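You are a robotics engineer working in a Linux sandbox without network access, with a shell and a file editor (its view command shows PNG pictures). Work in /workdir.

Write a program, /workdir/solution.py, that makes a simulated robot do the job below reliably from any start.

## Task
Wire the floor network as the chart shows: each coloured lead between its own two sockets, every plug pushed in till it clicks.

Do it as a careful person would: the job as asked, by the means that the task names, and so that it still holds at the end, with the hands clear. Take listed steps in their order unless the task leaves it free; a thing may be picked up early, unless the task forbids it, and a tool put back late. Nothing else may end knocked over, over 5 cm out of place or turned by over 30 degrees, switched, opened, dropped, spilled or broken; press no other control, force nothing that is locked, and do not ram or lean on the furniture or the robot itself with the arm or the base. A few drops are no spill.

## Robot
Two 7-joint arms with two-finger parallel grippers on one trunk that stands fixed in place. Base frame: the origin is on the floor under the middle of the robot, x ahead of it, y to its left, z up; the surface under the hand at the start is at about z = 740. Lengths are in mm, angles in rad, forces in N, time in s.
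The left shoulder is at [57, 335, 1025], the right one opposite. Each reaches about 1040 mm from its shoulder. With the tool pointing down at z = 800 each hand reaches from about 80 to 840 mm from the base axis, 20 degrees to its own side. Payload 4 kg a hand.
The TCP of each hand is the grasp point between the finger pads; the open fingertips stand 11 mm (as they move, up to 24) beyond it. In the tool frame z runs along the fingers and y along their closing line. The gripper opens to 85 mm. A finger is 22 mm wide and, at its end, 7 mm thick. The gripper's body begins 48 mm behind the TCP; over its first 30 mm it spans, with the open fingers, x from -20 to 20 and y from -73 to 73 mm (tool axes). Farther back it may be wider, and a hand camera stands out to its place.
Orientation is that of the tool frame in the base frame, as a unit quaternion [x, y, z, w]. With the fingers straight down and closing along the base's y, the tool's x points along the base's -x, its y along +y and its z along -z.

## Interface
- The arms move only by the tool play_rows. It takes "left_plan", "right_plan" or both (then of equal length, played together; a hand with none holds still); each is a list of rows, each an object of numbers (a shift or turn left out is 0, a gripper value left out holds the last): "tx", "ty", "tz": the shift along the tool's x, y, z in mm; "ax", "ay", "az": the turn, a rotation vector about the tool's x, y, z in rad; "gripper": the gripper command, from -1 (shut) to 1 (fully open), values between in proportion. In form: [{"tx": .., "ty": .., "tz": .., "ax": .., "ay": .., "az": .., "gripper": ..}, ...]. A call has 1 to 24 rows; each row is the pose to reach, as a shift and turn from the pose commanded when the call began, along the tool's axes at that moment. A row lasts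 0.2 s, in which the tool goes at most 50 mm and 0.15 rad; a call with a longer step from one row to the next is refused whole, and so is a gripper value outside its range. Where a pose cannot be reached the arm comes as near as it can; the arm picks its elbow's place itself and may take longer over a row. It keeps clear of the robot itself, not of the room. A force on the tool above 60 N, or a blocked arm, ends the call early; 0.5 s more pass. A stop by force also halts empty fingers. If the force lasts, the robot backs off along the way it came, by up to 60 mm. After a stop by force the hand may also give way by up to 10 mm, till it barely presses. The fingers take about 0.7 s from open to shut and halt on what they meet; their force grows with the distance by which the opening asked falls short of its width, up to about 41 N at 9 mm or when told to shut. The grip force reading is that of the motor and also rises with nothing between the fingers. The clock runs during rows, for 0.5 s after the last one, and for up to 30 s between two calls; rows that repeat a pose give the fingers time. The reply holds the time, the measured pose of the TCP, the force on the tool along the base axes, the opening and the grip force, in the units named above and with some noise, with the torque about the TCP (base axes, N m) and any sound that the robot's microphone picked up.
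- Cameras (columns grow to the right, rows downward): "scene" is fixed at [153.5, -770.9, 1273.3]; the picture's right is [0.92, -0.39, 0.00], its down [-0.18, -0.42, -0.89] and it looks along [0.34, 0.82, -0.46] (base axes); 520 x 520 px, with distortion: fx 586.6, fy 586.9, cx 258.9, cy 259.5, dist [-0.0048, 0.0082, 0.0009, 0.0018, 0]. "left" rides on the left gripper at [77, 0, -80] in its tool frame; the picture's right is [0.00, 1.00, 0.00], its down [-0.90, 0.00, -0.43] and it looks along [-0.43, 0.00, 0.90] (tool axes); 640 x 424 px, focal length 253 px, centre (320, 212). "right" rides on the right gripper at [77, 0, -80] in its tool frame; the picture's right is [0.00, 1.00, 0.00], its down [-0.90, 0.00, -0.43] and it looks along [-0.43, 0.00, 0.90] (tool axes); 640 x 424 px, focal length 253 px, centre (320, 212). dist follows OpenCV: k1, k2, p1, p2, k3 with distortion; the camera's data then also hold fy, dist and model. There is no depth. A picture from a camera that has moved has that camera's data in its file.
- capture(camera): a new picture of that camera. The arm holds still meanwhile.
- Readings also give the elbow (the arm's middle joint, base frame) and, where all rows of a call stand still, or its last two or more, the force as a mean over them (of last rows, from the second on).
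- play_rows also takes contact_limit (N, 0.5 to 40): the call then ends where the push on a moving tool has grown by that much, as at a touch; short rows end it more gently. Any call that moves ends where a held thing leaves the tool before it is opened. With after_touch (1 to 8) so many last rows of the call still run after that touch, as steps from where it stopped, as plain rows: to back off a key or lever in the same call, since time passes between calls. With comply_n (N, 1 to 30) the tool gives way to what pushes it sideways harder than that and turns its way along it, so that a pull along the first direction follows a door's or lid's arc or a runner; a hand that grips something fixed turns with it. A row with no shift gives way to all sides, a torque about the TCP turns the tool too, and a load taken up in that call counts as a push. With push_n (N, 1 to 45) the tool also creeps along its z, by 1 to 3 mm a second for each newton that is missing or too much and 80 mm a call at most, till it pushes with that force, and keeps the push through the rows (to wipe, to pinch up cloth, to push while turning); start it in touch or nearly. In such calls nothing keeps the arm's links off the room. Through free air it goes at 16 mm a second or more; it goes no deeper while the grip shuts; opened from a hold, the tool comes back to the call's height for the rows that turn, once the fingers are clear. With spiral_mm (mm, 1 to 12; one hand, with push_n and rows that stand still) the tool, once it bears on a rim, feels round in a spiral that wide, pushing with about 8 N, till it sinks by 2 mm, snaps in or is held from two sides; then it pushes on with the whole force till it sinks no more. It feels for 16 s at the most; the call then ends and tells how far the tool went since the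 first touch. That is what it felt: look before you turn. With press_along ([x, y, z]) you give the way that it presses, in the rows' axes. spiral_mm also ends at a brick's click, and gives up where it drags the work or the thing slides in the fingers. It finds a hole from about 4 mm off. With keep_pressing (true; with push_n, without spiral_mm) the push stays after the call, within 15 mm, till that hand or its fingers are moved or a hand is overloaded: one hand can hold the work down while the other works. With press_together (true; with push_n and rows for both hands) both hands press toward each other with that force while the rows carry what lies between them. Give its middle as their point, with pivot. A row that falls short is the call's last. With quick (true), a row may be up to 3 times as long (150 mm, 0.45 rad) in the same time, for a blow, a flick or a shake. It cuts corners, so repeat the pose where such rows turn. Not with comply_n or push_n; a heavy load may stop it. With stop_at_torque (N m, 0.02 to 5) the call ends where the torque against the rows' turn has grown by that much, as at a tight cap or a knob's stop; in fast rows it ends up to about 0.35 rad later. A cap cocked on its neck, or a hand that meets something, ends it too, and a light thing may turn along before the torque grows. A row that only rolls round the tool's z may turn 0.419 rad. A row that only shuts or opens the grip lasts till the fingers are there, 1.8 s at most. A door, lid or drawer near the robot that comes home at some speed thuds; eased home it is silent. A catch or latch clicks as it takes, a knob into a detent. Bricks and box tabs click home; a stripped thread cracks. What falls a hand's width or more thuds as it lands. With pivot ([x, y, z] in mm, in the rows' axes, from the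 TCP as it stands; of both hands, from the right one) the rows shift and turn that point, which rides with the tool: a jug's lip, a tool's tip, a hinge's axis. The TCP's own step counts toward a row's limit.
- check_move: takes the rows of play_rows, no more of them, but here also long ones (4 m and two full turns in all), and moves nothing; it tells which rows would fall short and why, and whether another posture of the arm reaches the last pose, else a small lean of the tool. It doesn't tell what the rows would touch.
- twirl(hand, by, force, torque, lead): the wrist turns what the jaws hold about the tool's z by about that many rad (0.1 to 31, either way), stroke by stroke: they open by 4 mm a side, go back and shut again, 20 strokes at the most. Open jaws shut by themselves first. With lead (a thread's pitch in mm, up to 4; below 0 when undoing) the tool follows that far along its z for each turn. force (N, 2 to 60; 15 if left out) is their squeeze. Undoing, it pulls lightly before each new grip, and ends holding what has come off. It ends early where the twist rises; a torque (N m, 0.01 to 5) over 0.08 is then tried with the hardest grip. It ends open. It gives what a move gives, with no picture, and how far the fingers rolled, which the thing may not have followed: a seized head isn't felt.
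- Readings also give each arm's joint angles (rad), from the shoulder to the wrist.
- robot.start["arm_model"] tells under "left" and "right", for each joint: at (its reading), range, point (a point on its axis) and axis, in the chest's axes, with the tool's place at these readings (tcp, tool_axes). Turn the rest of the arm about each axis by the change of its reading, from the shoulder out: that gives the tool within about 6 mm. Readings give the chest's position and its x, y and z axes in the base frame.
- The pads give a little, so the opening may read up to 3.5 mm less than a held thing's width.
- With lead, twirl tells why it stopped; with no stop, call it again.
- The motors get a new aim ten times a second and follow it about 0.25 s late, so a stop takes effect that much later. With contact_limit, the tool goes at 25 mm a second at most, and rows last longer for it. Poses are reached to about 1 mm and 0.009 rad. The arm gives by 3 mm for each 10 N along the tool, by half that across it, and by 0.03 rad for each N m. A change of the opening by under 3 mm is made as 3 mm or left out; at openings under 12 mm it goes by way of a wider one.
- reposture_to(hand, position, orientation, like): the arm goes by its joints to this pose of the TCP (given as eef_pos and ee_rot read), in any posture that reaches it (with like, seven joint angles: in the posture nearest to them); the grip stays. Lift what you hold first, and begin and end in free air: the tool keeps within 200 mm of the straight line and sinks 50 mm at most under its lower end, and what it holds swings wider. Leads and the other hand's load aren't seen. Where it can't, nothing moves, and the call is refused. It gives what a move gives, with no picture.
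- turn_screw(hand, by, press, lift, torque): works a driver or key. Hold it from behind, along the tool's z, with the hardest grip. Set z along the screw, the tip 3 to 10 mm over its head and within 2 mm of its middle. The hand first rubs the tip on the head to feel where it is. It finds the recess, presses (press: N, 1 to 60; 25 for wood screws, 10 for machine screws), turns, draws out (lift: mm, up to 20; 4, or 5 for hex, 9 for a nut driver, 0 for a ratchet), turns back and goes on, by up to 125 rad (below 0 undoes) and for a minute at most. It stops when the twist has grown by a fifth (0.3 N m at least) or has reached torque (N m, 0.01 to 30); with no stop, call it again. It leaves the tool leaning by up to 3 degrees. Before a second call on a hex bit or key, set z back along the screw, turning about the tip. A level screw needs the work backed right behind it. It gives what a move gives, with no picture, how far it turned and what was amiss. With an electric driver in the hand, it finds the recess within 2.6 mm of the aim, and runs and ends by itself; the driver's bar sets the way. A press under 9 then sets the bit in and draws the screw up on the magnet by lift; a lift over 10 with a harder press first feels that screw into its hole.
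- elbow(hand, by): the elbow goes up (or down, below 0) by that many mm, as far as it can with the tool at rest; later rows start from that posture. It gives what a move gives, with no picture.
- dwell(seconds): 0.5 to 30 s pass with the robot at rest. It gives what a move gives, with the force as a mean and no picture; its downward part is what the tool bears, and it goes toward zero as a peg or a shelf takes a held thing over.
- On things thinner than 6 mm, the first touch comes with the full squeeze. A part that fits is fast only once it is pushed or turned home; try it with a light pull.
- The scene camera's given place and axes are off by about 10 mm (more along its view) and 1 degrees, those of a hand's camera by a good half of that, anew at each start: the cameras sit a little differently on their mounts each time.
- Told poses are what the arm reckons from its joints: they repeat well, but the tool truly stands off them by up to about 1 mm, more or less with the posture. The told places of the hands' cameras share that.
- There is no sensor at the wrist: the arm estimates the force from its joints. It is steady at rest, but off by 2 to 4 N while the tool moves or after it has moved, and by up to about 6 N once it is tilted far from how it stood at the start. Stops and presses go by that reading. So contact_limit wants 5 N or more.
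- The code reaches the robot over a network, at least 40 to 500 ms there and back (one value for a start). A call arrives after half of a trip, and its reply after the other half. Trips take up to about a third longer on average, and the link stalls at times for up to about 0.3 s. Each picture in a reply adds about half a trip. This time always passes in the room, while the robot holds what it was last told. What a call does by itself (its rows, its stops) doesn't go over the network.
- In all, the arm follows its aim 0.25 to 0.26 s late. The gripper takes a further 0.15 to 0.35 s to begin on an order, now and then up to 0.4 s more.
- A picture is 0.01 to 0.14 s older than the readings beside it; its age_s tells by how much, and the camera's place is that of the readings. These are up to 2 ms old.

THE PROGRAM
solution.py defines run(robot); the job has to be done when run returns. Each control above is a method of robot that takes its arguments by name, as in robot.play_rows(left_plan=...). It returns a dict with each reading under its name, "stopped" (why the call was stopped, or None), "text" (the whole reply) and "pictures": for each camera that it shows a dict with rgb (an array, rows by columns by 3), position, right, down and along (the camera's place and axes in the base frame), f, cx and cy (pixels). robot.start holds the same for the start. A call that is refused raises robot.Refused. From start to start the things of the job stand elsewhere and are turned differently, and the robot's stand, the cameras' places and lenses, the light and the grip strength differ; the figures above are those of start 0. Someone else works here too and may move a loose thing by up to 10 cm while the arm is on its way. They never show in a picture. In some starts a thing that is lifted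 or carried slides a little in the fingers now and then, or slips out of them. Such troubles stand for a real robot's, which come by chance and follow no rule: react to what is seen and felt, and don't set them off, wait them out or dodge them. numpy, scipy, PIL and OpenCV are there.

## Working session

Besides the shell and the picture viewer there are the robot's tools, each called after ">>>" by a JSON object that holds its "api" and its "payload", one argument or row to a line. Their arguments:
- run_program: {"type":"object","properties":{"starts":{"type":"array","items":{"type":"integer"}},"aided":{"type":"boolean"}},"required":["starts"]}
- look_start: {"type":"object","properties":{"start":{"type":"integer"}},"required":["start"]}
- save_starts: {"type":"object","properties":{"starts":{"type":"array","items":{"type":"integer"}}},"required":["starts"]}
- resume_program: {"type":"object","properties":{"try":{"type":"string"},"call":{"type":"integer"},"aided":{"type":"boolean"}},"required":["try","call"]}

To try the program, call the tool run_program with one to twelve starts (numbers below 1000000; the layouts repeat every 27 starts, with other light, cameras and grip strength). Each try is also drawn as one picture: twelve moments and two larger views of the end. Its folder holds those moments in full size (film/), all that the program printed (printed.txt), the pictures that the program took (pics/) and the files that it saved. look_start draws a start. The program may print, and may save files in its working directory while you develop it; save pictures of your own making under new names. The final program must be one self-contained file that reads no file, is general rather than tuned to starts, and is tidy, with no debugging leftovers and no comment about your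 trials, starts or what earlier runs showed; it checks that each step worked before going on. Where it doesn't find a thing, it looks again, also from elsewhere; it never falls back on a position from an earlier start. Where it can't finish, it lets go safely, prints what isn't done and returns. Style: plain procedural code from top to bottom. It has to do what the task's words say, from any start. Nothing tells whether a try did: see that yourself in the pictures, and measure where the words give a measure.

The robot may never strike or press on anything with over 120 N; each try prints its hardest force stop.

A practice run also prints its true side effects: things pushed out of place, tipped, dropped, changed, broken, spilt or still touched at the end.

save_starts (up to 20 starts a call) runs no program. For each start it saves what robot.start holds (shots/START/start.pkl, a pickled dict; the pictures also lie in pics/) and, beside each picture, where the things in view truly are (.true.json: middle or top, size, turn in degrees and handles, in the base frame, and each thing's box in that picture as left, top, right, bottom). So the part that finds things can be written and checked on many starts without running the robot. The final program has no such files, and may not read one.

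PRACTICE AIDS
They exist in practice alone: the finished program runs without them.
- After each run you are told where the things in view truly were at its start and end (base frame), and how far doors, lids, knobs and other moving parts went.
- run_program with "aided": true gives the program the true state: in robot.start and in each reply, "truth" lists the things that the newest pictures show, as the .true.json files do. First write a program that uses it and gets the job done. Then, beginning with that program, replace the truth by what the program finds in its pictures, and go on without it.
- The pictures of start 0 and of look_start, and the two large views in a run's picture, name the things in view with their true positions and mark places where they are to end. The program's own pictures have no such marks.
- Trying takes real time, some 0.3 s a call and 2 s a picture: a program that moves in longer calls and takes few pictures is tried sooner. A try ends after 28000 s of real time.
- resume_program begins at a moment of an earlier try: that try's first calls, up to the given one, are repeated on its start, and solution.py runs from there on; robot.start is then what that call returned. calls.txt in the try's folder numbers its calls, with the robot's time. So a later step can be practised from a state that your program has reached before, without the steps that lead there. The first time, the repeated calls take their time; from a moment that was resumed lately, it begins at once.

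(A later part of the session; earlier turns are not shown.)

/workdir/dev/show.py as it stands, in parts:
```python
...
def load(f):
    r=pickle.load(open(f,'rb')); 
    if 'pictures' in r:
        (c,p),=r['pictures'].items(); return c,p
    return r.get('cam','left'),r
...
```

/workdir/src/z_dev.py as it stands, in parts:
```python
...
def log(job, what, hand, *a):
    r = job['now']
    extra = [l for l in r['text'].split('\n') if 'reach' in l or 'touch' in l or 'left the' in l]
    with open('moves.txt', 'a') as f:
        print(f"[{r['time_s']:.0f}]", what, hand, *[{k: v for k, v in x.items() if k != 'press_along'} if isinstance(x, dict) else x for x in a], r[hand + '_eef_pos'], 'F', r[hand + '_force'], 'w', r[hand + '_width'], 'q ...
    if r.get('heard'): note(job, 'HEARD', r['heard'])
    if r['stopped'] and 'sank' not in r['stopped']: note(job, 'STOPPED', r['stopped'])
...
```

```bash
cd /workdir; for s in 0 1 2 3 4 5 6 7 8 9 10 11; do echo "## $s"; awk '/===/{cur=$3" "$4" "$5$6$7} /BAD|LOST|SLID|MOVED|FAILED|failed|NO SNAP|NOT IN|NO OVER|spiral|pushed more|pop|\[\]$|thud/{print cur" :: "$0}' runs/012_start$s/log.txt | cut -c1-130; done
```

```text
## 0
green 0 [-103.67,196.98,7.3] :: [137] spiral [1.42, -9.53, 1.46] F [-2.0, -0.6, -0.3]
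red 0 [-319.96,220.1,7.3] :: [187] spiral [1.07, -10.38, -0.05] F [-1.3, -1.7, -0.2]
green 1 [218.01,199.69,7.3] :: [242] pushed more [0.78, -15.36, -0.04] F [-12.7, -8.1, 5.6]
white 1 [281.45,101.1,7.3] :: [266] SLID [-2.52, 0.0, -1.11]
white 1 [281.45,101.1,7.3] :: [276] pushed more [0.5, -10.84, -0.39] F [-23.4, -12.3, 7.2]
white 1 [281.45,101.1,7.3] :: [290] pushed more [0.94, -10.71, -0.01] F [-20.3, -11.3, 6.5]
white 1 [281.45,101.1,7.3] :: [303] pushed more [0.47, -14.49, 0.18] F [-14.2, -7.9, 4.6]
red 1 [155.3,234.16,7.3] :: [338] pushed more [0.83, -6.98, -0.64] F [-28.7, -13.7, 9.3]
red 1 [155.3,234.16,7.3] :: [352] pushed more [1.05, -11.88, 1.02] F [-19.7, -11.2, 7.1]
red 1 [155.3,234.16,7.3] :: [364] pushed more [0.82, -15.1, 0.85] F [-14.3, -8.2, 4.0]
red 1 [155.3,234.16,7.3] :: [366] NO SNAP in hand [3.56, 0.17, 23.5] tilt 2 w 14.5 F [-9.9, -6.7, 2.8]
blue 1 [301.51,114.61,7.3] :: [398] pushed more [0.94, -14.2, 0.02] F [-20.2, -9.7, 4.6]
yellow 0 [22.78,59.92,7.3] :: [461] BAD WIDTH
yellow 0 [22.78,59.92,7.3] :: [476] BAD WIDTH
yellow 0 [22.78,59.92,7.3] :: [491] BAD WIDTH
## 1
green 0 [-190.49,209.34,6.97] :: [140] SLID [-2.24, 0.0, 2.12]
red 0 [-495.2,70.37,6.97] :: [184] spiral [-0.08, -6.51, -0.75] F [0.3, 0.5, 1.3]
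green 1 [222.62,199.08,6.97] :: [238] pushed more [-0.6, -7.58, 0.33] F [-31.0, 2.3, 12.7]
green 1 [222.62,199.08,6.97] :: [251] pushed more [-0.34, -12.71, 1.67] F [-20.2, 2.4, 11.5]
green 1 [222.62,199.08,6.97] :: [263] pushed more [-0.27, -16.19, -1.41] F [-15.9, 0.5, 7.9]
green 1 [222.62,199.08,6.97] :: [265] NO SNAP in hand [5.66, -0.49, 20.81] tilt 2 w 14.4 F [-12.0, -0.2, 6.3]
white 1 [301.37,70.49,6.97] :: [297] pushed more [-0.55, -15.0, 0.45] F [-19.8, 1.3, 8.2]
blue 1 [233.84,20.16,6.97] :: [376] spiral [-0.71, -8.57, 1.07] F [-1.1, -1.1, 2.4]
yellow 0 [33.5,163.49,6.97] :: [479] pushed more [0.27, -15.56, 0.46] F [-19.1, 5.3, 8.4]
## 2
white 0 [-245.55,36.88,7.03] :: [108] BAD WIDTH
white 0 [-245.72,37.87,7.03] :: [146] spiral [-0.47, -5.7, 4.74] F [-1.5, -1.6, -0.5]
white 0 [-245.72,37.87,7.03] :: [153] pushed more [0.6, -12.0, 1.87] F [-22.6, -4.0, 4.5]
white 0 [-245.72,37.87,7.03] :: [164] pushed more [-1.8, -16.36, 8.07] F [-16.4, -2.9, 4.6]
white 0 [-245.72,37.87,7.03] :: [175] pushed more [0.82, -15.97, 1.98] F [-28.1, -4.6, 12.2]
white 0 [-245.72,37.87,7.03] :: [177] NO SNAP in hand [7.1, 0.05, 29.42] tilt -1 w 14.3 F [-18.6, -4.2, 9.3]
green 1 [229.77,193.15,7.03] :: [333] pushed more [-0.56, -15.54, 0.18] F [-15.8, -1.8, 6.6]
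white 1 [319.74,77.79,7.03] :: [368] pushed more [-0.59, -15.54, 0.57] F [-18.6, -2.7, 7.2]
yellow 0 [31.46,119.28,7.03] :: [520] spiral [-0.43, -8.43, 0.14] F [-1.0, -1.3, 0.7]
yellow 0 [31.46,119.28,7.03] :: [526] pushed more [-0.34, -9.75, 0.24] F [-23.7, 3.0, 7.3]
yellow 0 [31.46,119.28,7.03] :: [539] pushed more [-0.29, -10.61, 0.62] F [-24.5, 0.9, 5.9]
yellow 0 [31.46,119.28,7.03] :: [551] pushed more [-0.23, -14.26, 0.53] F [-19.6, 1.9, 5.3]
yellow 0 [31.46,119.28,7.03] :: [553] NO SNAP in hand [2.56, 0.39, 20.98] tilt -2 w 14.3 F [-15.0, 1.2, 4.1]
yellow 1 [550.03,219.09,7.03] :: [602] spiral [-1.1, -8.02, -0.4] F [-10.1, -3.0, -3.6]
## 3
white 0 [-123.83,56.79,6.62] :: [91] spiral [-0.12, -5.1, 0.22] F [-1.2, -3.0, 2.1]
white 0 [-123.83,56.79,6.62] :: [98] pushed more [0.38, -16.29, -0.38] F [-15.1, 2.0, 4.6]
blue 0 [-319.51,43.57,6.62] :: [144] spiral [0.74, -4.78, 0.41] F [-2.4, -0.2, 1.8]
blue 0 [-319.51,43.57,6.62] :: [152] pushed more [0.52, -16.3, 0.25] F [-18.0, 2.9, 8.2]
green 0 [-211.61,188.11,6.62] :: [194] pushed more [0.43, -16.14, -0.37] F [-17.7, 1.2, 3.9]
green 1 [222.8,197.47,6.62] :: [285] pushed more [-0.06, -14.95, 1.34] F [-15.0, -4.0, 4.8]
white 1 [337.3,69.51,6.62] :: [331] pushed more [-0.09, -11.02, 1.17] F [-22.6, -5.3, 9.1]
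white 1 [337.3,69.51,6.62] :: [346] pushed more [0.28, -14.41, -0.83] F [-15.1, -3.5, 3.4]
white 1 [337.3,69.51,6.62] :: [358] pushed more [0.33, -16.57, -0.64] F [-20.0, -4.1, 4.5]
white 1 [337.3,69.51,6.62] :: [360] NO SNAP in hand [4.39, 0.15, 18.31] tilt -2 w 14.4 F [-15.2, -3.3, 4.7]
red 1 [160.32,227.34,6.62] :: [402] pushed more [0.14, -15.12, 0.96] F [-16.9, -3.9, 6.0]
yellow 0 [25.78,239.96,6.62] :: [543] spiral [-0.43, -8.44, -0.17] F [0.8, -0.2, -0.4]
yellow 0 [25.78,239.96,6.62] :: [552] pushed more [-0.24, -10.17, -0.22] F [-16.1, 7.5, 7.4]
yellow 0 [25.78,239.96,6.62] :: [567] pushed more [-0.45, -9.68, -0.78] F [-22.8, 11.1, 8.3]
yellow 0 [25.78,239.96,6.62] :: [582] pushed more [-0.12, -12.01, 0.6] F [-21.3, 8.8, 4.9]
yellow 0 [25.78,239.96,6.62] :: [584] NO SNAP in hand [-0.45, 0.9, 26.19] tilt -2 w 14.4 F [-14.5, 5.1, 2.9]
## 4
white 0 [-143.54,41.89,7.63] :: [91] spiral [-0.24, -7.5, 1.6] F [-0.5, -0.1, 1.1]
white 0 [-143.54,41.89,7.63] :: [98] pushed more [0.56, -16.35, 1.42] F [-13.2, 1.0, 4.0]
blue 0 [-358.59,52.96,7.63] :: [134] pushed more [0.37, -15.65, 0.96] F [-16.3, 1.1, 5.7]
green 0 [-87.07,183.89,7.63] :: [178] spiral [0.08, -9.8, 0.92] F [-0.4, 0.4, 0.1]
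green 0 [-87.07,183.89,7.63] :: [185] pushed more [0.44, -14.59, 1.07] F [-13.8, -0.8, 4.3]
white 1 [280.53,32.99,7.63] :: [305] pushed more [0.07, -5.02, -0.31] F [-34.5, -16.7, 12.6]
white 1 [280.53,32.99,7.63] :: [307] NO SNAP in hand [1.11, -0.24, 26.29] tilt 0 w 14.8 F [-23.4, -12.2, 9.1]
red 1 [101.38,248.7,7.63] :: [343] pushed more [0.56, -7.07, 0.43] F [-4.0, -3.8, 5.3]
red 1 [101.38,248.7,7.63] :: [354] pushed more [0.39, -17.52, -1.55] F [-10.5, -8.3, 3.0]
blue 1 [184.43,133.79,7.63] :: [386] spiral [0.68, -9.12, 0.7] F [0.2, 0.8, -0.1]
blue 1 [184.43,133.79,7.63] :: [393] pushed more [0.51, -15.3, 0.45] F [-13.1, -5.0, 4.8]
yellow 0 [27.27,82.8,7.63] :: [468] SLID [0.97, -0.0, 5.11]
yellow 0 [27.27,82.8,7.63] :: [480] pushed more [0.46, -5.17, -0.99] F [-31.5, -7.9, 13.4]
yellow 0 [27.27,82.8,7.63] :: [494] pushed more [0.58, -15.51, 2.27] F [-14.3, -7.1, 5.9]
yellow 0 [27.27,82.8,7.63] :: [506] pushed more [0.32, -17.35, -1.26] F [-16.7, -6.1, 8.3]
yellow 0 [27.27,82.8,7.63] :: [508] NO SNAP in hand [6.4, -0.44, 24.26] tilt -1 w 14.3 F [-10.5, -3.8, 6.3]
yellow 1 [552.94,157.98,7.63] :: [544] spiral [-0.29, -8.13, 0.85] F [1.8, 0.3, 0.4]
yellow 1 [552.94,157.98,7.63] :: [551] pushed more [-0.39, -13.81, 0.69] F [-17.5, -3.1, 6.1]
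## 5
blue 0 [-291.24,218.33,7.83] :: [130] spiral [0.11, -5.71, 0.16] F [-10.4, -0.4, 1.9]
blue 0 [-291.24,218.33,7.83] :: [137] pushed more [0.17, -6.94, -0.09] F [-36.1, -1.1, 10.4]
blue 0 [-291.24,218.33,7.83] :: [152] pushed more [0.14, -14.33, 1.17] F [-19.5, -1.6, 6.6]
blue 0 [-291.24,218.33,7.83] :: [165] pushed more [0.2, -17.26, -0.12] F [-17.0, 0.5, 7.5]
blue 0 [-291.24,218.33,7.83] :: [166] NO SNAP in hand [6.0, -0.4, 19.63] tilt 2 w 14.5 F [-12.9, 0.3, 6.3]
green 1 [207.15,223.81,7.83] :: [275] CARRY FAILED
green 1 [207.15,223.81,7.83] :: [275] LOST
white 1 [257.36,14.04,7.83] :: [336] BAD WIDTH
white 1 [257.36,14.04,7.83] :: [353] BAD WIDTH
white 1 [257.36,14.04,7.83] :: [371] BAD WIDTH
red 1 [165.44,255.45,7.83] :: [418] pushed more [0.64, -14.13, -0.39] F [-16.7, -6.5, 5.7]
yellow 0 [64.93,144.8,7.83] :: [557] pushed more [-0.63, -11.42, 0.16] F [-24.4, 5.6, 8.0]
yellow 0 [64.93,144.8,7.83] :: [572] pushed more [-0.69, -11.88, 0.5] F [-22.2, 6.7, 7.4]
yellow 0 [64.93,144.8,7.83] :: [586] pushed more [-0.59, -13.73, 0.18] F [-18.3, 6.3, 7.2]
yellow 0 [64.93,144.8,7.83] :: [588] NO SNAP in hand [-1.6, -0.11, 23.16] tilt -1 w 14.5 F [-14.7, 5.1, 6.3]
## 6
green 1 [234.15,192.78,6.88] :: [252] pushed more [0.79, -15.38, 0.02] F [-18.3, -9.1, 4.6]
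red 1 [141.07,255.72,6.88] :: [334] pushed more [0.57, -16.17, -1.28] F [-16.8, -6.1, 3.2]
blue 1 [252.94,26.11,6.88] :: [386] spiral [1.11, -10.23, 3.52] F [-1.4, -1.4, 0.5]
blue 1 [252.94,26.11,6.88] :: [397] pushed more [0.72, -16.48, 2.17] F [-13.8, -3.3, 1.7]
yellow 1 [115.35,9.41,8.88] :: [406] ===  yellow 1 [115.35, 9.41, 8.88] []
yellow 1 [115.35,9.41,8.88] :: [406] ===  yellow 1 [115.35, 9.41, 8.88] []
yellow 0 [-288.16,159.1,6.88] :: [462] spiral [-0.24, -7.79, -0.33] F [-8.1, -5.0, -4.5]
yellow 0 [-288.16,159.1,6.88] :: [469] pushed more [-0.19, -10.21, -0.29] F [-26.6, 3.2, 1.3]
yellow 0 [-288.16,159.1,6.88] :: [483] pushed more [-0.45, -15.48, 1.0] F [-17.2, 2.8, 2.7]
yellow 0 [-288.16,159.1,6.88] :: [496] pushed more [-0.24, -15.61, 0.62] F [-26.1, 7.9, 6.5]
yellow 0 [-288.16,159.1,6.88] :: [498] NO SNAP in hand [4.47, 0.11, 21.56] tilt -1 w 14.4 F [-19.4, 5.3, 5.0]
yellow 1 [114.42,11.44,8.88] :: [506] ===  yellow 1 [114.42, 11.44, 8.88] []
yellow 1 [114.42,11.44,8.88] :: [506] ===  yellow 1 [114.42, 11.44, 8.88] []
yellow 1 [114.42,11.44,8.88] :: [506] ===  yellow 1 [114.42, 11.44, 8.88] []
## 7
blue 0 [-346.66,18.71,6.53] :: [112] BAD WIDTH
blue 0 [-345.19,11.86,6.53] :: [115] ===  blue 0 [-345.19, 11.86, 6.53] []
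blue 0 [-345.19,11.86,6.53] :: [115] ===  blue 0 [-345.19, 11.86, 6.53] []
green 1 [220.4,212.0,6.53] :: [236] spiral [0.32, -8.25, 0.54] F [-4.9, -9.8, -4.8]
green 1 [220.4,212.0,6.53] :: [245] pushed more [-0.01, -12.94, 0.77] F [-14.5, -14.6, -1.1]
white 1 [347.07,88.84,6.53] :: [292] spiral [0.07, -7.91, 0.37] F [-3.3, -8.0, -5.8]
white 1 [347.07,88.84,6.53] :: [299] pushed more [-0.07, -9.12, 0.43] F [-23.7, -21.2, 1.7]
red 1 [126.52,249.13,6.53] :: [347] spiral [-0.26, -8.73, 0.35] F [-5.7, -4.0, 0.3]
blue 1 [133.38,221.96,6.53] :: [402] spiral [0.22, -8.24, 0.33] F [-11.8, 2.8, 0.3]
yellow 0 [25.24,58.63,6.53] :: [473] BAD WIDTH
yellow 0 [25.24,58.63,6.53] :: [488] BAD WIDTH
yellow 0 [25.24,58.63,6.53] :: [504] BAD WIDTH
## 8
red 0 [-335.43,193.11,6.22] :: [170] pushed more [0.56, -15.91, -1.08] F [-17.9, -0.9, 1.3]
green 1 [219.59,218.26,6.22] :: [225] spiral [0.61, -11.18, -0.47] F [0.5, -2.1, -0.6]
blue 1 [255.86,23.55,6.22] :: [319] BAD WIDTH
blue 1 [255.7,24.54,6.22] :: [332] BAD WIDTH
blue 1 [256.53,25.68,6.22] :: [346] BAD WIDTH
yellow 0 [17.89,143.4,6.22] :: [410] SLID [-6.99, 0.0, -3.55]
yellow 0 [17.89,143.4,6.22] :: [420] pushed more [-0.13, -7.86, -1.14] F [-31.0, 4.6, 9.2]
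yellow 0 [17.89,143.4,6.22] :: [434] pushed more [-0.27, -10.35, -0.62] F [-23.5, 4.8, 8.7]
yellow 0 [17.89,143.4,6.22] :: [448] pushed more [-0.08, -10.97, 0.32] F [-22.8, 4.1, 6.8]
yellow 0 [17.89,143.4,6.22] :: [450] NO SNAP in hand [-5.53, 0.74, 23.76] tilt 3 w 14.4 F [-15.4, 2.5, 4.9]
## 9
green 1 [200.38,255.78,6.18] :: [273] BAD WIDTH
blue 1 [249.91,20.87,6.18] :: [431] spiral [0.09, -9.35, -0.48] F [-0.5, -0.5, -0.8]
blue 1 [249.91,20.87,6.18] :: [438] pushed more [0.64, -11.56, -0.85] F [-18.2, -1.4, 4.4]
blue 1 [249.91,20.87,6.18] :: [452] pushed more [0.28, -13.61, -0.89] F [-17.4, -2.2, 3.5]
blue 1 [249.91,20.87,6.18] :: [465] pushed more [0.08, -16.66, -0.54] F [-14.5, -3.4, 4.4]
blue 1 [249.91,20.87,6.18] :: [467] NO SNAP in hand [8.22, -0.22, 27.76] tilt 0 w 14.4 F [-9.2, -3.2, 2.5]
yellow 1 [568.12,178.54,6.18] :: [641] pushed more [-0.72, -15.57, 0.26] F [-21.3, -10.7, 4.9]
## 10
white 0 [-152.82,40.59,5.52] :: [106] pushed more [0.39, -17.49, 0.34] F [-14.1, -1.5, 5.0]
green 0 [-288.83,193.58,5.52] :: [192] pushed more [-0.08, -13.02, -0.53] F [-17.3, -4.6, 5.4]
green 0 [-288.83,193.58,5.52] :: [206] pushed more [-0.07, -15.3, 0.42] F [-17.6, -1.8, 4.6]
green 0 [-288.83,193.58,5.52] :: [219] pushed more [-0.19, -16.84, -0.29] F [-12.2, -1.0, 4.7]
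green 0 [-288.83,193.58,5.52] :: [221] NO SNAP in hand [2.74, 0.63, 21.85] tilt -2 w 14.4 F [-7.7, -0.9, 3.2]
red 0 [-430.84,254.56,5.52] :: [229] ===  red 0 [-430.84, 254.56, 5.52] []
red 0 [-430.84,254.56,5.52] :: [229] ===  red 0 [-430.84, 254.56, 5.52] []
red 0 [-430.84,254.56,5.52] :: [229] ===  red 0 [-430.84, 254.56, 5.52] []
green 1 [221.7,39.9,5.52] :: [277] pushed more [0.45, -5.32, -1.07] F [-32.4, -20.1, 9.7]
green 1 [221.7,39.9,5.52] :: [280] NO SNAP in hand [0.68, -0.66, 26.05] tilt 1 w 14.4 F [-24.9, -15.7, 6.2]
yellow 0 [26.04,238.29,5.52] :: [492] pushed more [-0.19, -10.22, -1.1] F [-25.8, 5.4, 4.5]
yellow 0 [26.04,238.29,5.52] :: [507] pushed more [-0.58, -14.9, 1.66] F [-16.4, 6.2, 4.6]
yellow 0 [26.04,238.29,5.52] :: [519] pushed more [-0.62, -16.66, -0.47] F [-20.2, 4.5, 5.7]
yellow 0 [26.04,238.29,5.52] :: [521] NO SNAP in hand [5.56, 0.29, 21.59] tilt -1 w 14.4 F [-14.9, 3.4, 4.4]
## 11
white 0 [-233.8,46.58,6.25] :: [73] pushed more [0.06, -16.63, 0.46] F [-16.9, -0.7, 4.2]
blue 0 [-370.66,116.48,6.25] :: [110] pushed more [0.45, -15.35, -0.44] F [-16.7, 1.1, 6.2]
green 1 [224.25,190.87,6.25] :: [230] spiral [-0.53, -12.94, 0.09] F [0.0, 2.3, -0.2]
green 1 [224.25,190.87,6.25] :: [233] HEARD pop
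green 1 [224.25,190.87,6.25] :: [240] NO SNAP in hand [-1.49, 0.44, 23.62] tilt -1 w 14.3 F [-7.4, -2.4, 2.0]
white 1 [320.07,63.73,6.25] :: [279] spiral [-0.23, -7.34, 1.56] F [-1.3, 0.9, -1.3]
white 1 [320.07,63.73,6.25] :: [286] pushed more [-0.68, -9.37, 1.01] F [-25.7, -8.3, 8.8]
white 1 [320.07,63.73,6.25] :: [298] pushed more [-0.38, -15.66, 1.94] F [-14.7, -4.2, 6.9]
red 1 [91.27,167.85,6.25] :: [321] CARRY FAILED
red 1 [91.27,167.85,6.25] :: [321] LOST
yellow 1 [578.5,119.4,6.25] :: [492] CARRY FAILED
yellow 1 [578.5,119.4,6.25] :: [492] LOST
```

```bash
cd /workdir && awk -F'[][]' '$2>=312 && $2<=368' runs/012_start0/log.txt | cut -c1-200; awk -F'[][]' '$2>=328 && $2<=368' runs/012_start0/moves.txt | sed -E "s/q \[[^]]*\]//" | cut -c1-230
```

```text
[314] posture off 0.08
[322] grasped True in hand [-1.81, -0.28, 23.19] tilt 0 w 14.5 F [1.7, 0.0, 0.1]
[322] held err [0.03, 0.0, 0.09]
[327] standoff in hand [-0.89, 0.37, 27.02] tilt 11 w 14.5 F [2.0, 0.8, -0.8]
[332] entered [0.75, -3.53, -0.53] F [-1.8, -0.4, 0.3]
[336] pushed [0.82, -6.77, -0.7] F [-23.7, -11.1, 7.4]
[338] pushed more [0.83, -6.98, -0.64] F [-28.7, -13.7, 9.3]
[340] eased [0.94, -7.02, -0.57] F [-21.3, -10.2, 7.1]
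[350] pushed [0.94, -11.22, 1.15] F [-13.9, -7.5, 5.6]
[352] pushed more [1.05, -11.88, 1.02] F [-19.7, -11.2, 7.1]
[354] eased [0.99, -11.92, 1.05] F [-12.5, -7.0, 4.2]
[362] pushed [1.07, -14.26, 1.19] F [-8.6, -5.0, 2.6]
[364] pushed more [0.82, -15.1, 0.85] F [-14.3, -8.2, 4.0]
[366] eased [0.84, -15.18, 0.89] F [-9.9, -6.7, 2.8]
[366] NO SNAP in hand [3.56, 0.17, 23.5] tilt 2 w 14.5 F [-9.9, -6.7, 2.8]
[328] play right 4 {} [551.0, 97.7, 802.8] F [1.0, 0.7, 0.2] w 14.5  None None []
[332] play right 12 {'contact_limit': 6} [558.8, 97.9, 802.6] F [-1.8, -0.4, 0.3] w 14.5  None None []
[336] play right 19 {'contact_limit': 35} [562.6, 98.3, 803.4] F [-23.7, -11.1, 7.4] w 14.5  None None []
[338] play right 6 {'contact_limit': 15} [562.9, 98.3, 803.6] F [-28.7, -13.7, 9.3] w 14.5  None None []
[340] play right 8 {} [562.9, 98.2, 803.6] F [-21.3, -10.2, 7.1] w 14.5  None None []
[342] play right 3 {} [562.9, 98.2, 803.7] F [1.5, 1.0, -0.5] w 20.5  None None []
[343] play right 2 {} [572.4, 100.2, 801.8] F [-3.2, -1.6, 0.9] w 20.5  None None []
[345] play right 7 {} [564.7, 98.9, 803.8] F [0.9, 1.2, -0.2] w 20.5  None None []
[347] play right 3 {} [564.6, 97.9, 803.9] F [0.5, -1.3, 0.5] w 14.5  None None []
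[350] play right 13 {'contact_limit': 35} [566.6, 98.4, 804.5] F [-13.9, -7.5, 5.6] w 14.5  None None []
[352] play right 6 {'contact_limit': 15} [567.4, 98.4, 804.6] F [-19.7, -11.2, 7.1] w 14.5  None None []
[354] play right 6 {} [567.3, 98.4, 804.4] F [-12.5, -7.0, 4.2] w 14.5  None None []
[356] play right 3 {} [567.4, 98.4, 804.6] F [1.0, 0.7, -0.3] w 20.5  None None []
[357] play right 2 {} [572.8, 100.0, 801.0] F [-2.1, -1.1, 0.4] w 20.5  None None []
[358] play right 5 {} [569.1, 99.3, 803.6] F [1.4, 0.8, -0.5] w 20.5  None None []
[360] play right 3 {} [569.1, 98.2, 803.8] F [0.5, -1.6, -0.1] w 14.5  None None []
[362] play right 8 {'contact_limit': 35} [569.4, 98.3, 804.1] F [-8.6, -5.0, 2.6] w 14.5  None None []
[364] play right 6 {'contact_limit': 15} [570.3, 98.6, 803.9] F [-14.3, -8.2, 4.0] w 14.5  None None []
[366] play right 5 {} [570.3, 98.6, 803.8] F [-9.9, -6.7, 2.8] w 14.5  None None []
[368] play right 3 {} [570.3, 98.6, 803.9] F [1.0, 0.6, -0.7] w 23.2  None None []
```

```bash
cd /workdir && for s in 0 1 2 3 4 5 6 7 8 9 10 11; do echo "## $s"; awk '/===/{if(cur)print cur" "res; cur=substr($3,1,1)$4" "substr($9,2,1); res=""} /entered/{res=res" e"$4 } /pushed \[/{res=res" P"$3$4$5" F"$7$8$9} /HEARD/{res=res" "$3} END{print cur" "res}' runs/012_start$s/log.txt | cut -c1-100 | sed -E 's/([0-9]\.[0-9])[0-9]/\1/g'; done | head -75
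```

```text
## 0
w0 l  e-4.6, snap P[0.8,-14.5,0.5] F[-12.6,-2.2,4.5]
b0 l  e-4.2, snap P[0.8,-14.4,-0.1] F[-15.7,-0.7,3.6]
g0 l  e-2.5, snap P[1.3,-13.1,1.2] F[-13.5,0.0,6.2]
r0 l  e-2.0, snap P[1.2,-13.5,0.0] F[-13.8,-0.2,4.3]
g1 r  e-4.1, P[0.8,-13.6,-0.1] F[-8.7,-5.8,4.5] snap
w1 r  e-4.1, P[0.6,-9.3,-0.1] F[-19.9,-10.9,6.3] P[0.5,-10.8,0.1] F[-15.6,-9.7,5.3] P[0.6,-1
r1 r  e-3.5, P[0.8,-6.7,-0.7] F[-23.7,-11.1,7.4] P[0.9,-11.2,1.1] F[-13.9,-7.5,5.6] P[1.0,-14
b1 r  e-3.6, P[0.9,-10.2,0.1] F[-18.5,-9.2,4.8] snap
y1 r 
y0 l 
y0 l 
y0 l 
y1 r  e-4.9, snap P[-0.0,-13.5,-0.6] F[-13.1,-1.1,1.3]
## 1
w0 l  e-4.3, snap P[0.5,-15.0,0.1] F[-10.2,0.4,3.7]
b0 l  e-4.1, snap P[0.6,-13.8,-0.0] F[-16.9,-2.7,5.4]
g0 l  e-3.7, snap P[-0.3,-14.7,-0.0] F[-15.9,-2.8,6.2]
r0 l  e-2.9, snap P[0.2,-11.2,-0.9] F[-18.5,-1.9,8.8]
g1 l  e-3.8, P[-0.3,-7.4,0.4] F[-24.5,1.2,11.7] P[-0.4,-11.6,1.6] F[-13.7,2.1,9.3] P[-0.2,-16
w1 l  e-4.2, P[-0.6,-11.2,0.7] F[-18.9,2.0,7.4] snap
r1 l  e-4.3, snap P[-0.6,-13.6,-1.9] F[-14.8,2.1,3.2]
b1 l  e-1.7, snap P[-0.2,-14.3,1.0] F[-8.5,1.2,5.6]
y1 r 
y0 l  e-4.3, P[0.1,-10.8,0.4] F[-17.6,3.4,9.1] snap
y1 r  e-4.0, snap P[0.1,-15.0,-1.0] F[-13.2,-3.9,-0.9]
## 2
w0 l 
w0 l  e-1.2, P[-0.0,-8.9,3.5] F[-22.2,-3.8,5.3] P[-1.7,-16.3,8.2] F[-7.6,-2.6,1.9] P[0.7,-15.9
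b0 l  e-3.5, snap P[0.7,-14.4,0.3] F[-11.3,-3.2,4.3]
g0 l  e-4.6, snap P[0.4,-14.4,0.0] F[-15.1,-4.3,4.0]
r0 l  e-5.5, snap P[0.5,-14.6,0.1] F[-13.1,-4.9,3.4]
g1 l  e-4.3, P[-0.3,-13.3,0.2] F[-12.7,-1.2,4.7] snap
w1 l  e-3.9, P[-0.3,-13.5,0.4] F[-15.4,-2.4,5.6] snap
r1 l  e-4.8, snap P[-0.3,-14.5,0.0] F[-13.4,0.5,4.8]
b1 l  e-3.6, snap P[-0.4,-13.5,0.2] F[-12.1,-2.2,2.2]
y1 r 
y0 l  e-3.4, P[-0.2,-9.7,0.3] F[-16.3,2.1,5.2] P[-0.3,-10.7,0.3] F[-19.0,0.6,4.7] P[-0.2,-14
y1 r  e-3.0, snap P[-1.2,-11.9,-0.2] F[-23.8,-9.5,1.1]
## 3
w0 l  e-3.2, P[0.3,-10.6,-0.2] F[-18.5,3.5,8.7] snap
b0 l  e-2.8, P[0.5,-5.0,0.1] F[-29.9,7.9,12.3] snap
g0 l  e-5.5, P[0.5,-14.3,-0.6] F[-13.3,0.5,2.1] snap
r0 l  e-3.8, snap P[0.3,-14.1,0.3] F[-12.8,0.0,3.2]
g1 r  e-4.3, P[0.1,-11.3,1.1] F[-15.6,-4.8,4.6] snap
w1 r  e-3.6, P[0.2,-10.5,1.2] F[-16.8,-4.4,7.3] P[0.4,-14.2,-0.9] F[-7.6,-1.6,1.3] P[0.3,-16
r1 r  e-4.0, P[-0.0,-10.0,1.0] F[-16.8,-3.9,6.1] snap
b1 r  e-4.1, snap P[-0.0,-14.3,1.0] F[-10.2,-2.5,4.8]
y1 r 
y0 l  e-3.4, P[-0.1,-8.7,-0.4] F[-11.7,5.4,5.9] P[-0.3,-9.7,-0.5] F[-16.5,8.3,6.0] P[-0.1,-1
y1 r  e-5.2, snap P[-1.0,-15.3,1.4] F[-12.5,-0.4,5.8]
## 4
w0 l  e-2.2, P[0.2,-12.3,1.2] F[-13.9,0.8,5.5] snap
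b0 l  e-5.2, P[0.3,-12.2,1.1] F[-14.1,1.4,5.6] snap
g0 l  e-3.4, P[0.4,-9.8,1.2] F[-12.6,-0.9,6.0] snap
r0 l  e-4.4, snap P[0.4,-16.0,1.2] F[-12.3,-0.7,4.5]
g1 r  e-5.0, snap P[0.7,-14.7,0.6] F[-13.0,-7.5,7.8]
w1 r  e-4.1, P[-0.1,-4.7,0.0] F[-29.4,-13.8,11.1]
r1 r  e-3.9, P[0.6,-4.8,0.2] F[-3.0,-4.0,4.8] P[0.3,-13.4,-1.5] F[-11.5,-6.8,4.8] snap
b1 r  e-3.0, P[0.5,-10.2,0.5] F[-13.0,-6.4,3.8] snap
y1 r 
y0 r  e-3.8, P[0.3,-4.9,-0.9] F[-30.2,-9.4,12.9] P[0.5,-15.4,2.6] F[-5.6,-4.8,3.1] P[0.2,-17.3
y1 r  e-2.4, P[-0.4,-12.5,0.8] F[-10.3,-1.9,3.8] snap
## 5
w0 l  e-3.8, snap P[0.3,-14.9,1.2] F[-14.2,-1.1,6.4]
b0 l  e-3.0, P[0.1,-6.8,0.0] F[-31.3,-1.9,8.5] P[0.1,-13.1,1.0] F[-12.9,-1.4,6.4] P[0.2,-17.2
g0 l  e-3.9, snap P[0.2,-13.6,1.0] F[-10.8,-0.9,6.9]
r0 l  e-4.4, snap P[0.6,-14.0,0.9] F[-12.3,-0.9,7.6]
g1 r 
g1 r  e-4.4, snap P[0.8,-14.2,0.1] F[-9.0,-6.2,4.7]
w1 l 
w1 l 
w1 l 
r1 r  e-5.2, P[0.5,-12.4,-0.2] F[-13.7,-4.8,4.5] snap
b1 r  e-4.5, snap P[0.4,-14.2,-0.3] F[-9.5,-5.1,3.0]
```

```bash
cd /workdir && cat > dev/tab.py <<'E'
import re,sys,glob,ast
import numpy as np
def blocks(f):
    cur=None
    for l in open(f):
        if '===' in l:
            if cur: yield cur
            cur=[l]
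        elif cur: cur.append(l)
    if cur: yield cur
num=lambda s:[float(x) for x in re.findall(r'-?\d+\.?\d*',s)]
if __name__=='__main__':
  rows=[]
  for f in sorted(glob.glob(f'runs/{sys.argv[1]}_start*/log.txt'),key=lambda f:int(re.findall(r'start(\d+)',f)[0])):
    s=re.findall(r'start(\d+)',f)[0]
    for b in blocks(f):
        g=[l for l in b if 'grasped' in l]; so=[l for l in b if 'standoff' in l]; P=[l for l in b if 'pushed [' in l]
        if not P: continue
        g=num(g[0].split('in hand')[1]); so=num(so[0].split('in hand')[1]); p=num(P[0].split('pushed')[1])
        h=b[0].split()
        pr=re.findall(r"'pitch': ([\d.]+), 'roll': (-?[\d.]+)",b[0])[0]
        rows.append((so[3],f"{s:>2} {h[2][0]}{h[3]} p{pr[0]} r{pr[1]} tilt {g[3]:.0f}->{so[3]:.0f} d({so[0]-g[0]:.1f},{so[2]-g[2]:.1f}) w{so[4]} P{p[1]:.0f} F{np.linalg.norm(p[3:6]):.0f} n{len(P)} {'snap' if any('snap' in l for l in b) else 'NO'}"))
  for t,r in sorted(rows,key=lambda r:r[0]): print(r)
E
python dev/tab.py 012 | awk '{printf "%-62s%s", $0, (NR%2?"":"\n")}'; python - <<'E'
import pickle
d=pickle.load(open('/workdir/shots/0/start.pkl','rb')); print(d.keys())
E
grep -h -o "the commanded[^']*" runs/0*/moves.txt | sort | uniq -c | sort -rn | head -5
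```

```text
 4 y0 p0.35 r0.0 tilt -1->-6 d(0.6,1.7) w15.1 P-5 F34 n3 NO   11 g1 p0.35 r0.0 tilt 0->-1 d(0.8,0.0) w14.3 P-14 F11 n1 snap 
 0 w0 p0.35 r0.0 tilt 0->0 d(-0.8,0.6) w14.5 P-14 F14 n1 snap  0 b0 p0.35 r0.0 tilt 0->0 d(-0.9,-0.1) w14.5 P-14 F16 n1 snap
 0 g0 p0.35 r0.0 tilt 0->0 d(-1.2,0.4) w14.5 P-13 F15 n1 snap  0 r0 p0.35 r0.0 tilt 0->0 d(-1.7,0.4) w14.5 P-14 F14 n1 snap 
 0 g1 p0.35 r0.0 tilt 0->0 d(-0.8,0.5) w14.5 P-14 F11 n1 snap  0 b1 p0.35 r0.0 tilt 0->0 d(-0.6,-0.1) w14.5 P-10 F21 n1 snap
 1 w0 p0.35 r0.0 tilt 0->0 d(0.6,0.3) w14.4 P-15 F11 n1 snap   1 b0 p0.2 r0.0 tilt 0->0 d(-0.6,0.7) w14.4 P-14 F18 n1 snap  
 1 g0 p0.35 r0.0 tilt 1->0 d(-0.9,2.3) w15.3 P-15 F17 n1 snap  1 w1 p0.5 r0.0 tilt 0->0 d(1.1,0.1) w14.4 P-11 F20 n1 snap   
 1 y0 p0.35 r0.0 tilt 0->0 d(0.4,0.7) w14.8 P-11 F20 n1 snap   1 y1 p0.35 r0.0 tilt 0->0 d(-0.3,0.3) w14.4 P-15 F14 n1 snap 
 2 w0 p0.35 r-0.35 tilt 0->0 d(0.4,0.6) w15.6 P-9 F23 n3 NO    2 b0 p0.35 r0.0 tilt 0->0 d(0.4,0.4) w15.0 P-14 F13 n1 snap  
 2 g0 p0.35 r0.0 tilt 0->0 d(0.4,0.1) w15.0 P-14 F16 n1 snap   2 r0 p0.35 r0.0 tilt 0->0 d(0.0,0.6) w14.3 P-15 F14 n1 snap  
 2 g1 p0.35 r0.0 tilt 0->0 d(1.3,0.5) w14.3 P-13 F14 n1 snap   2 w1 p0.5 r0.0 tilt 0->0 d(1.0,-0.6) w14.3 P-14 F17 n1 snap  
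 2 r1 p0.35 r0.0 tilt -2->0 d(-0.3,0.5) w14.3 P-15 F14 n1 snap 2 b1 p0.35 r0.0 tilt 0->0 d(-0.1,0.6) w15.0 P-14 F12 n1 snap 
 2 y1 p0.35 r0.0 tilt 0->0 d(-0.6,0.7) w14.3 P-12 F26 n1 snap  3 b0 p0.35 r-0.2 tilt 0->0 d(0.3,0.2) w15.2 P-5 F33 n1 snap  
 3 r0 p0.35 r0.0 tilt 0->0 d(0.5,0.6) w14.4 P-14 F13 n1 snap   3 g1 p0.35 r0.0 tilt 0->0 d(1.2,-0.0) w14.8 P-11 F17 n1 snap 
 3 w1 p0.35 r0.0 tilt 0->0 d(0.4,0.4) w14.4 P-11 F19 n3 NO     3 r1 p0.35 r0.0 tilt 0->0 d(0.8,0.3) w14.8 P-10 F18 n1 snap  
 3 b1 p0.35 r0.0 tilt 0->0 d(1.0,0.0) w14.8 P-14 F12 n1 snap   3 y0 p0.35 r0.0 tilt 0->0 d(0.7,-0.4) w14.4 P-9 F14 n3 NO    
 3 y1 p0.35 r0.0 tilt 0->0 d(0.2,-0.0) w14.4 P-15 F14 n1 snap  4 w0 p0.35 r-0.35 tilt 0->0 d(-0.0,0.1) w15.6 P-12 F15 n1 snap
 4 b0 p0.2 r0.0 tilt 0->0 d(-0.1,-0.2) w14.3 P-12 F15 n1 snap  4 g0 p0.35 r0.0 tilt 0->0 d(-0.5,0.0) w14.3 P-10 F14 n1 snap 
 4 r0 p0.35 r0.0 tilt 0->0 d(0.5,0.1) w14.3 P-16 F13 n1 snap   4 g1 p0.35 r0.0 tilt 0->0 d(-0.2,-0.6) w14.3 P-15 F17 n1 snap
 4 w1 p0.35 r0.2 tilt 0->0 d(-0.2,-0.3) w15.1 P-5 F34 n1 NO    4 r1 p0.35 r0.0 tilt 0->0 d(0.5,-0.4) w14.3 P-5 F7 n2 snap   
 4 b1 p0.35 r0.0 tilt 0->0 d(0.5,0.1) w14.3 P-10 F15 n1 snap   4 y1 p0.35 r0.0 tilt 0->0 d(0.0,0.6) w14.3 P-13 F11 n1 snap  
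 5 w0 p0.2 r0.0 tilt 0->0 d(-0.8,0.0) w14.5 P-15 F16 n1 snap   5 g0 p0.35 r0.0 tilt 0->0 d(0.2,-0.0) w14.5 P-14 F13 n1 snap 
 5 r0 p0.5 r0.0 tilt 0->0 d(0.2,0.2) w14.5 P-14 F14 n1 snap    5 y1 p0.35 r0.0 tilt 0->0 d(0.9,-0.1) w14.5 P-16 F7 n1 snap  
 6 w0 p0.35 r0.0 tilt 0->0 d(-0.4,-0.2) w14.4 P-15 F13 n1 snap 6 b0 p0.2 r0.0 tilt 0->0 d(0.5,0.1) w14.4 P-15 F12 n1 snap   
 6 g1 p0.35 r0.0 tilt 0->0 d(0.1,-0.2) w14.4 P-13 F17 n1 snap  6 w1 p0.35 r0.0 tilt 0->0 d(-0.2,-0.2) w14.4 P-15 F12 n1 snap
 6 r1 p0.35 r0.0 tilt 1->0 d(1.0,-0.3) w15.4 P-5 F31 n1 snap   6 y0 p0.35 r0.0 tilt 0->0 d(-0.8,-0.1) w14.7 P-10 F21 n3 NO  
 7 w0 p0.35 r0.0 tilt 0->0 d(1.3,0.4) w14.4 P-15 F16 n1 snap   7 g0 p0.35 r0.0 tilt -2->0 d(-0.0,-0.4) w14.4 P-15 F14 n1 snap
 7 r0 p0.35 r0.0 tilt 0->0 d(0.5,0.4) w14.8 P-14 F13 n1 snap   7 g1 p0.35 r0.0 tilt 0->0 d(-0.5,-0.1) w14.4 P-9 F22 n1 snap 
 7 w1 p0.35 r0.0 tilt 0->0 d(-0.1,0.7) w14.4 P-9 F23 n1 snap   7 r1 p0.35 r0.0 tilt 0->0 d(-1.0,-0.2) w14.4 P-12 F12 n1 snap
 7 b1 p0.35 r0.0 tilt -1->0 d(0.5,-0.2) w14.4 P-14 F17 n1 snap 7 y1 p0.35 r0.0 tilt 0->0 d(0.6,-0.1) w14.4 P-14 F15 n1 snap 
 8 w0 p0.35 r0.0 tilt -2->0 d(-0.1,-1.0) w14.4 P-16 F9 n1 snap 8 b0 p0.35 r0.0 tilt 0->0 d(1.6,0.2) w14.8 P-16 F9 n1 snap   
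 8 g1 p0.35 r0.0 tilt 0->0 d(-0.5,0.3) w14.4 P-14 F15 n1 snap  8 w1 p0.35 r0.0 tilt 0->0 d(0.0,0.4) w14.4 P-15 F18 n1 snap  
 9 w0 p0.35 r0.0 tilt 0->0 d(0.1,0.1) w14.4 P-15 F15 n1 snap   9 b0 p0.35 r0.0 tilt 0->0 d(0.1,0.1) w14.4 P-15 F15 n1 snap  
 9 g0 p0.35 r0.0 tilt 0->0 d(0.6,-0.1) w14.4 P-14 F14 n1 snap  9 r0 p0.35 r0.0 tilt 0->0 d(-0.3,0.1) w14.4 P-15 F14 n1 snap 
 9 g1 p0.35 r0.0 tilt 0->0 d(0.4,0.2) w14.4 P-15 F12 n1 snap   9 w1 p0.35 r0.0 tilt 0->0 d(0.1,-0.4) w14.4 P-15 F14 n1 snap 
 9 r1 p0.35 r0.0 tilt 0->0 d(-0.1,-0.2) w14.4 P-15 F13 n1 snap 9 y0 p0.35 r0.0 tilt 0->0 d(0.0,0.8) w14.8 P-15 F14 n1 snap  
 9 y1 p0.35 r0.0 tilt 0->0 d(-0.0,0.1) w14.4 P-12 F25 n1 snap 10 b0 p0.35 r-0.2 tilt 0->0 d(1.3,0.3) w14.8 P-16 F10 n1 snap 
10 g0 p0.35 r0.0 tilt 0->0 d(2.1,0.5) w14.8 P-13 F13 n3 NO    10 g1 p0.35 r0.2 tilt 0->0 d(-0.2,0.1) w14.8 P-5 F35 n1 NO    
10 w1 p0.35 r0.0 tilt 0->0 d(-0.2,0.4) w14.4 P-16 F14 n1 snap 10 r1 p0.35 r0.0 tilt 0->0 d(0.4,-0.2) w14.4 P-14 F16 n1 snap 
10 y0 p0.35 r0.0 tilt 0->0 d(1.4,-0.1) w14.8 P-10 F20 n3 NO   11 w0 p0.35 r-0.2 tilt 0->0 d(0.9,-0.8) w15.1 P-5 F31 n1 snap 
11 b0 p0.35 r0.0 tilt 0->0 d(0.4,0.1) w14.8 P-11 F16 n1 snap  11 g0 p0.35 r0.0 tilt 0->0 d(1.1,-0.3) w14.8 P-15 F11 n1 snap 
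11 r0 p0.35 r0.0 tilt 0->0 d(0.6,-0.4) w14.3 P-15 F11 n1 snap 11 r1 p0.35 r0.0 tilt 0->0 d(0.6,-0.2) w14.3 P-14 F10 n1 snap 
11 b1 p0.5 r0.0 tilt 0->0 d(-0.7,0.4) w14.3 P-15 F11 n1 snap  11 y0 p0.35 r0.0 tilt 0->0 d(1.0,0.6) w14.8 P-14 F13 n1 snap  
 1 b1 p0.35 r0.35 tilt 0->1 d(1.1,0.7) w15.3 P-14 F10 n1 snap  2 y0 p0.35 r0.0 tilt 0->1 d(0.3,0.2) w14.3 P-10 F17 n3 NO    
 3 w0 p0.35 r-0.2 tilt 0->1 d(0.7,0.4) w15.2 P-11 F21 n1 snap  3 g0 p0.35 r0.0 tilt -1->1 d(0.0,-0.5) w14.4 P-14 F13 n1 snap
 5 b1 p0.35 r0.0 tilt 1->1 d(-0.4,-0.3) w14.5 P-14 F11 n1 snap 5 y0 p0.35 r0.0 tilt -2->1 d(-0.5,-0.5) w14.7 P-11 F21 n3 NO 
 6 g0 p0.35 r0.0 tilt -3->1 d(-0.3,-0.2) w14.4 P-15 F15 n1 snap 6 r0 p0.35 r0.0 tilt 0->1 d(-0.3,-0.4) w14.4 P-15 F13 n1 snap
 6 b1 p0.35 r0.35 tilt 0->1 d(0.1,0.1) w15.7 P-12 F17 n1 snap  8 g0 p0.35 r0.0 tilt 0->1 d(1.2,0.2) w14.4 P-16 F10 n1 snap  
 9 b1 p0.5 r0.35 tilt 0->1 d(-0.2,0.0) w15.2 P-10 F14 n3 NO   10 w0 p0.35 r-0.35 tilt 0->1 d(1.0,0.3) w15.2 P-13 F15 n1 snap
10 b1 p0.35 r0.0 tilt 0->1 d(0.1,-0.2) w14.4 P-15 F14 n1 snap 10 y1 p0.35 r0.0 tilt 0->1 d(-0.2,0.7) w14.4 P-15 F12 n1 snap 
11 w1 p0.35 r0.2 tilt 0->1 d(-0.6,-0.4) w14.8 P-9 F21 n2 snap  1 r1 p0.35 r0.0 tilt -15->2 d(0.5,0.0) w14.4 P-14 F15 n1 snap
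 5 g1 p0.35 r0.0 tilt 0->2 d(0.4,0.4) w14.5 P-14 F12 n1 snap  11 y1 p0.35 r0.0 tilt 0->2 d(-0.4,0.9) w14.3 P-15 F14 n1 snap 
 1 r0 p0.35 r0.0 tilt 0->3 d(-1.2,0.6) w14.4 P-11 F21 n1 snap  8 r1 p0.35 r0.0 tilt 0->3 d(0.1,0.2) w14.4 P-14 F17 n1 snap  
 8 y1 p0.35 r0.0 tilt 0->3 d(0.8,0.1) w14.4 P-15 F16 n1 snap   0 w1 p0.35 r0.0 tilt 0->4 d(-0.7,-0.4) w14.5 P-9 F24 n3 snap 
 0 y1 p0.35 r0.0 tilt 0->4 d(-0.1,0.8) w14.5 P-14 F13 n1 snap  5 r1 p0.35 r0.0 tilt 0->4 d(-0.9,0.3) w14.5 P-12 F15 n1 snap 
 8 r0 p0.35 r0.0 tilt 0->4 d(1.1,0.8) w14.4 P-14 F16 n1 snap   8 y0 p0.35 r0.0 tilt 7->8 d(0.3,0.1) w14.8 P-7 F27 n3 NO     
 1 g1 p0.35 r0.0 tilt 0->9 d(2.0,3.6) w14.4 P-7 F27 n3 NO      5 b0 p0.35 r0.0 tilt 0->9 d(-0.0,3.6) w14.5 P-7 F32 n3 NO    
 0 r1 p0.35 r0.0 tilt 0->11 d(0.9,3.8) w14.5 P-7 F27 n3 NO    dict_keys(['stopped', 'text', 'time_s', 'left_eef_pos', 'left_ee_rot', 'left_force', 'left_torque', 'left_width', 'left_grip_force', 'left_joint angles', 'left_elbow', 'right_eef_pos', 'right_ee_rot', 'right_force', 'right_torque', 'right_width', 'right_grip_force', 'right_joint angles', 'right_elbow', 'chest position', 'chest axes', 'pictures', 'arm_model'])
     61 the commanded pose now lies on the row
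     43 the commanded pose is now the measured one None [
     25 the commanded pose is now the measured one snap [
      5 the commanded pose is now the measured one
```

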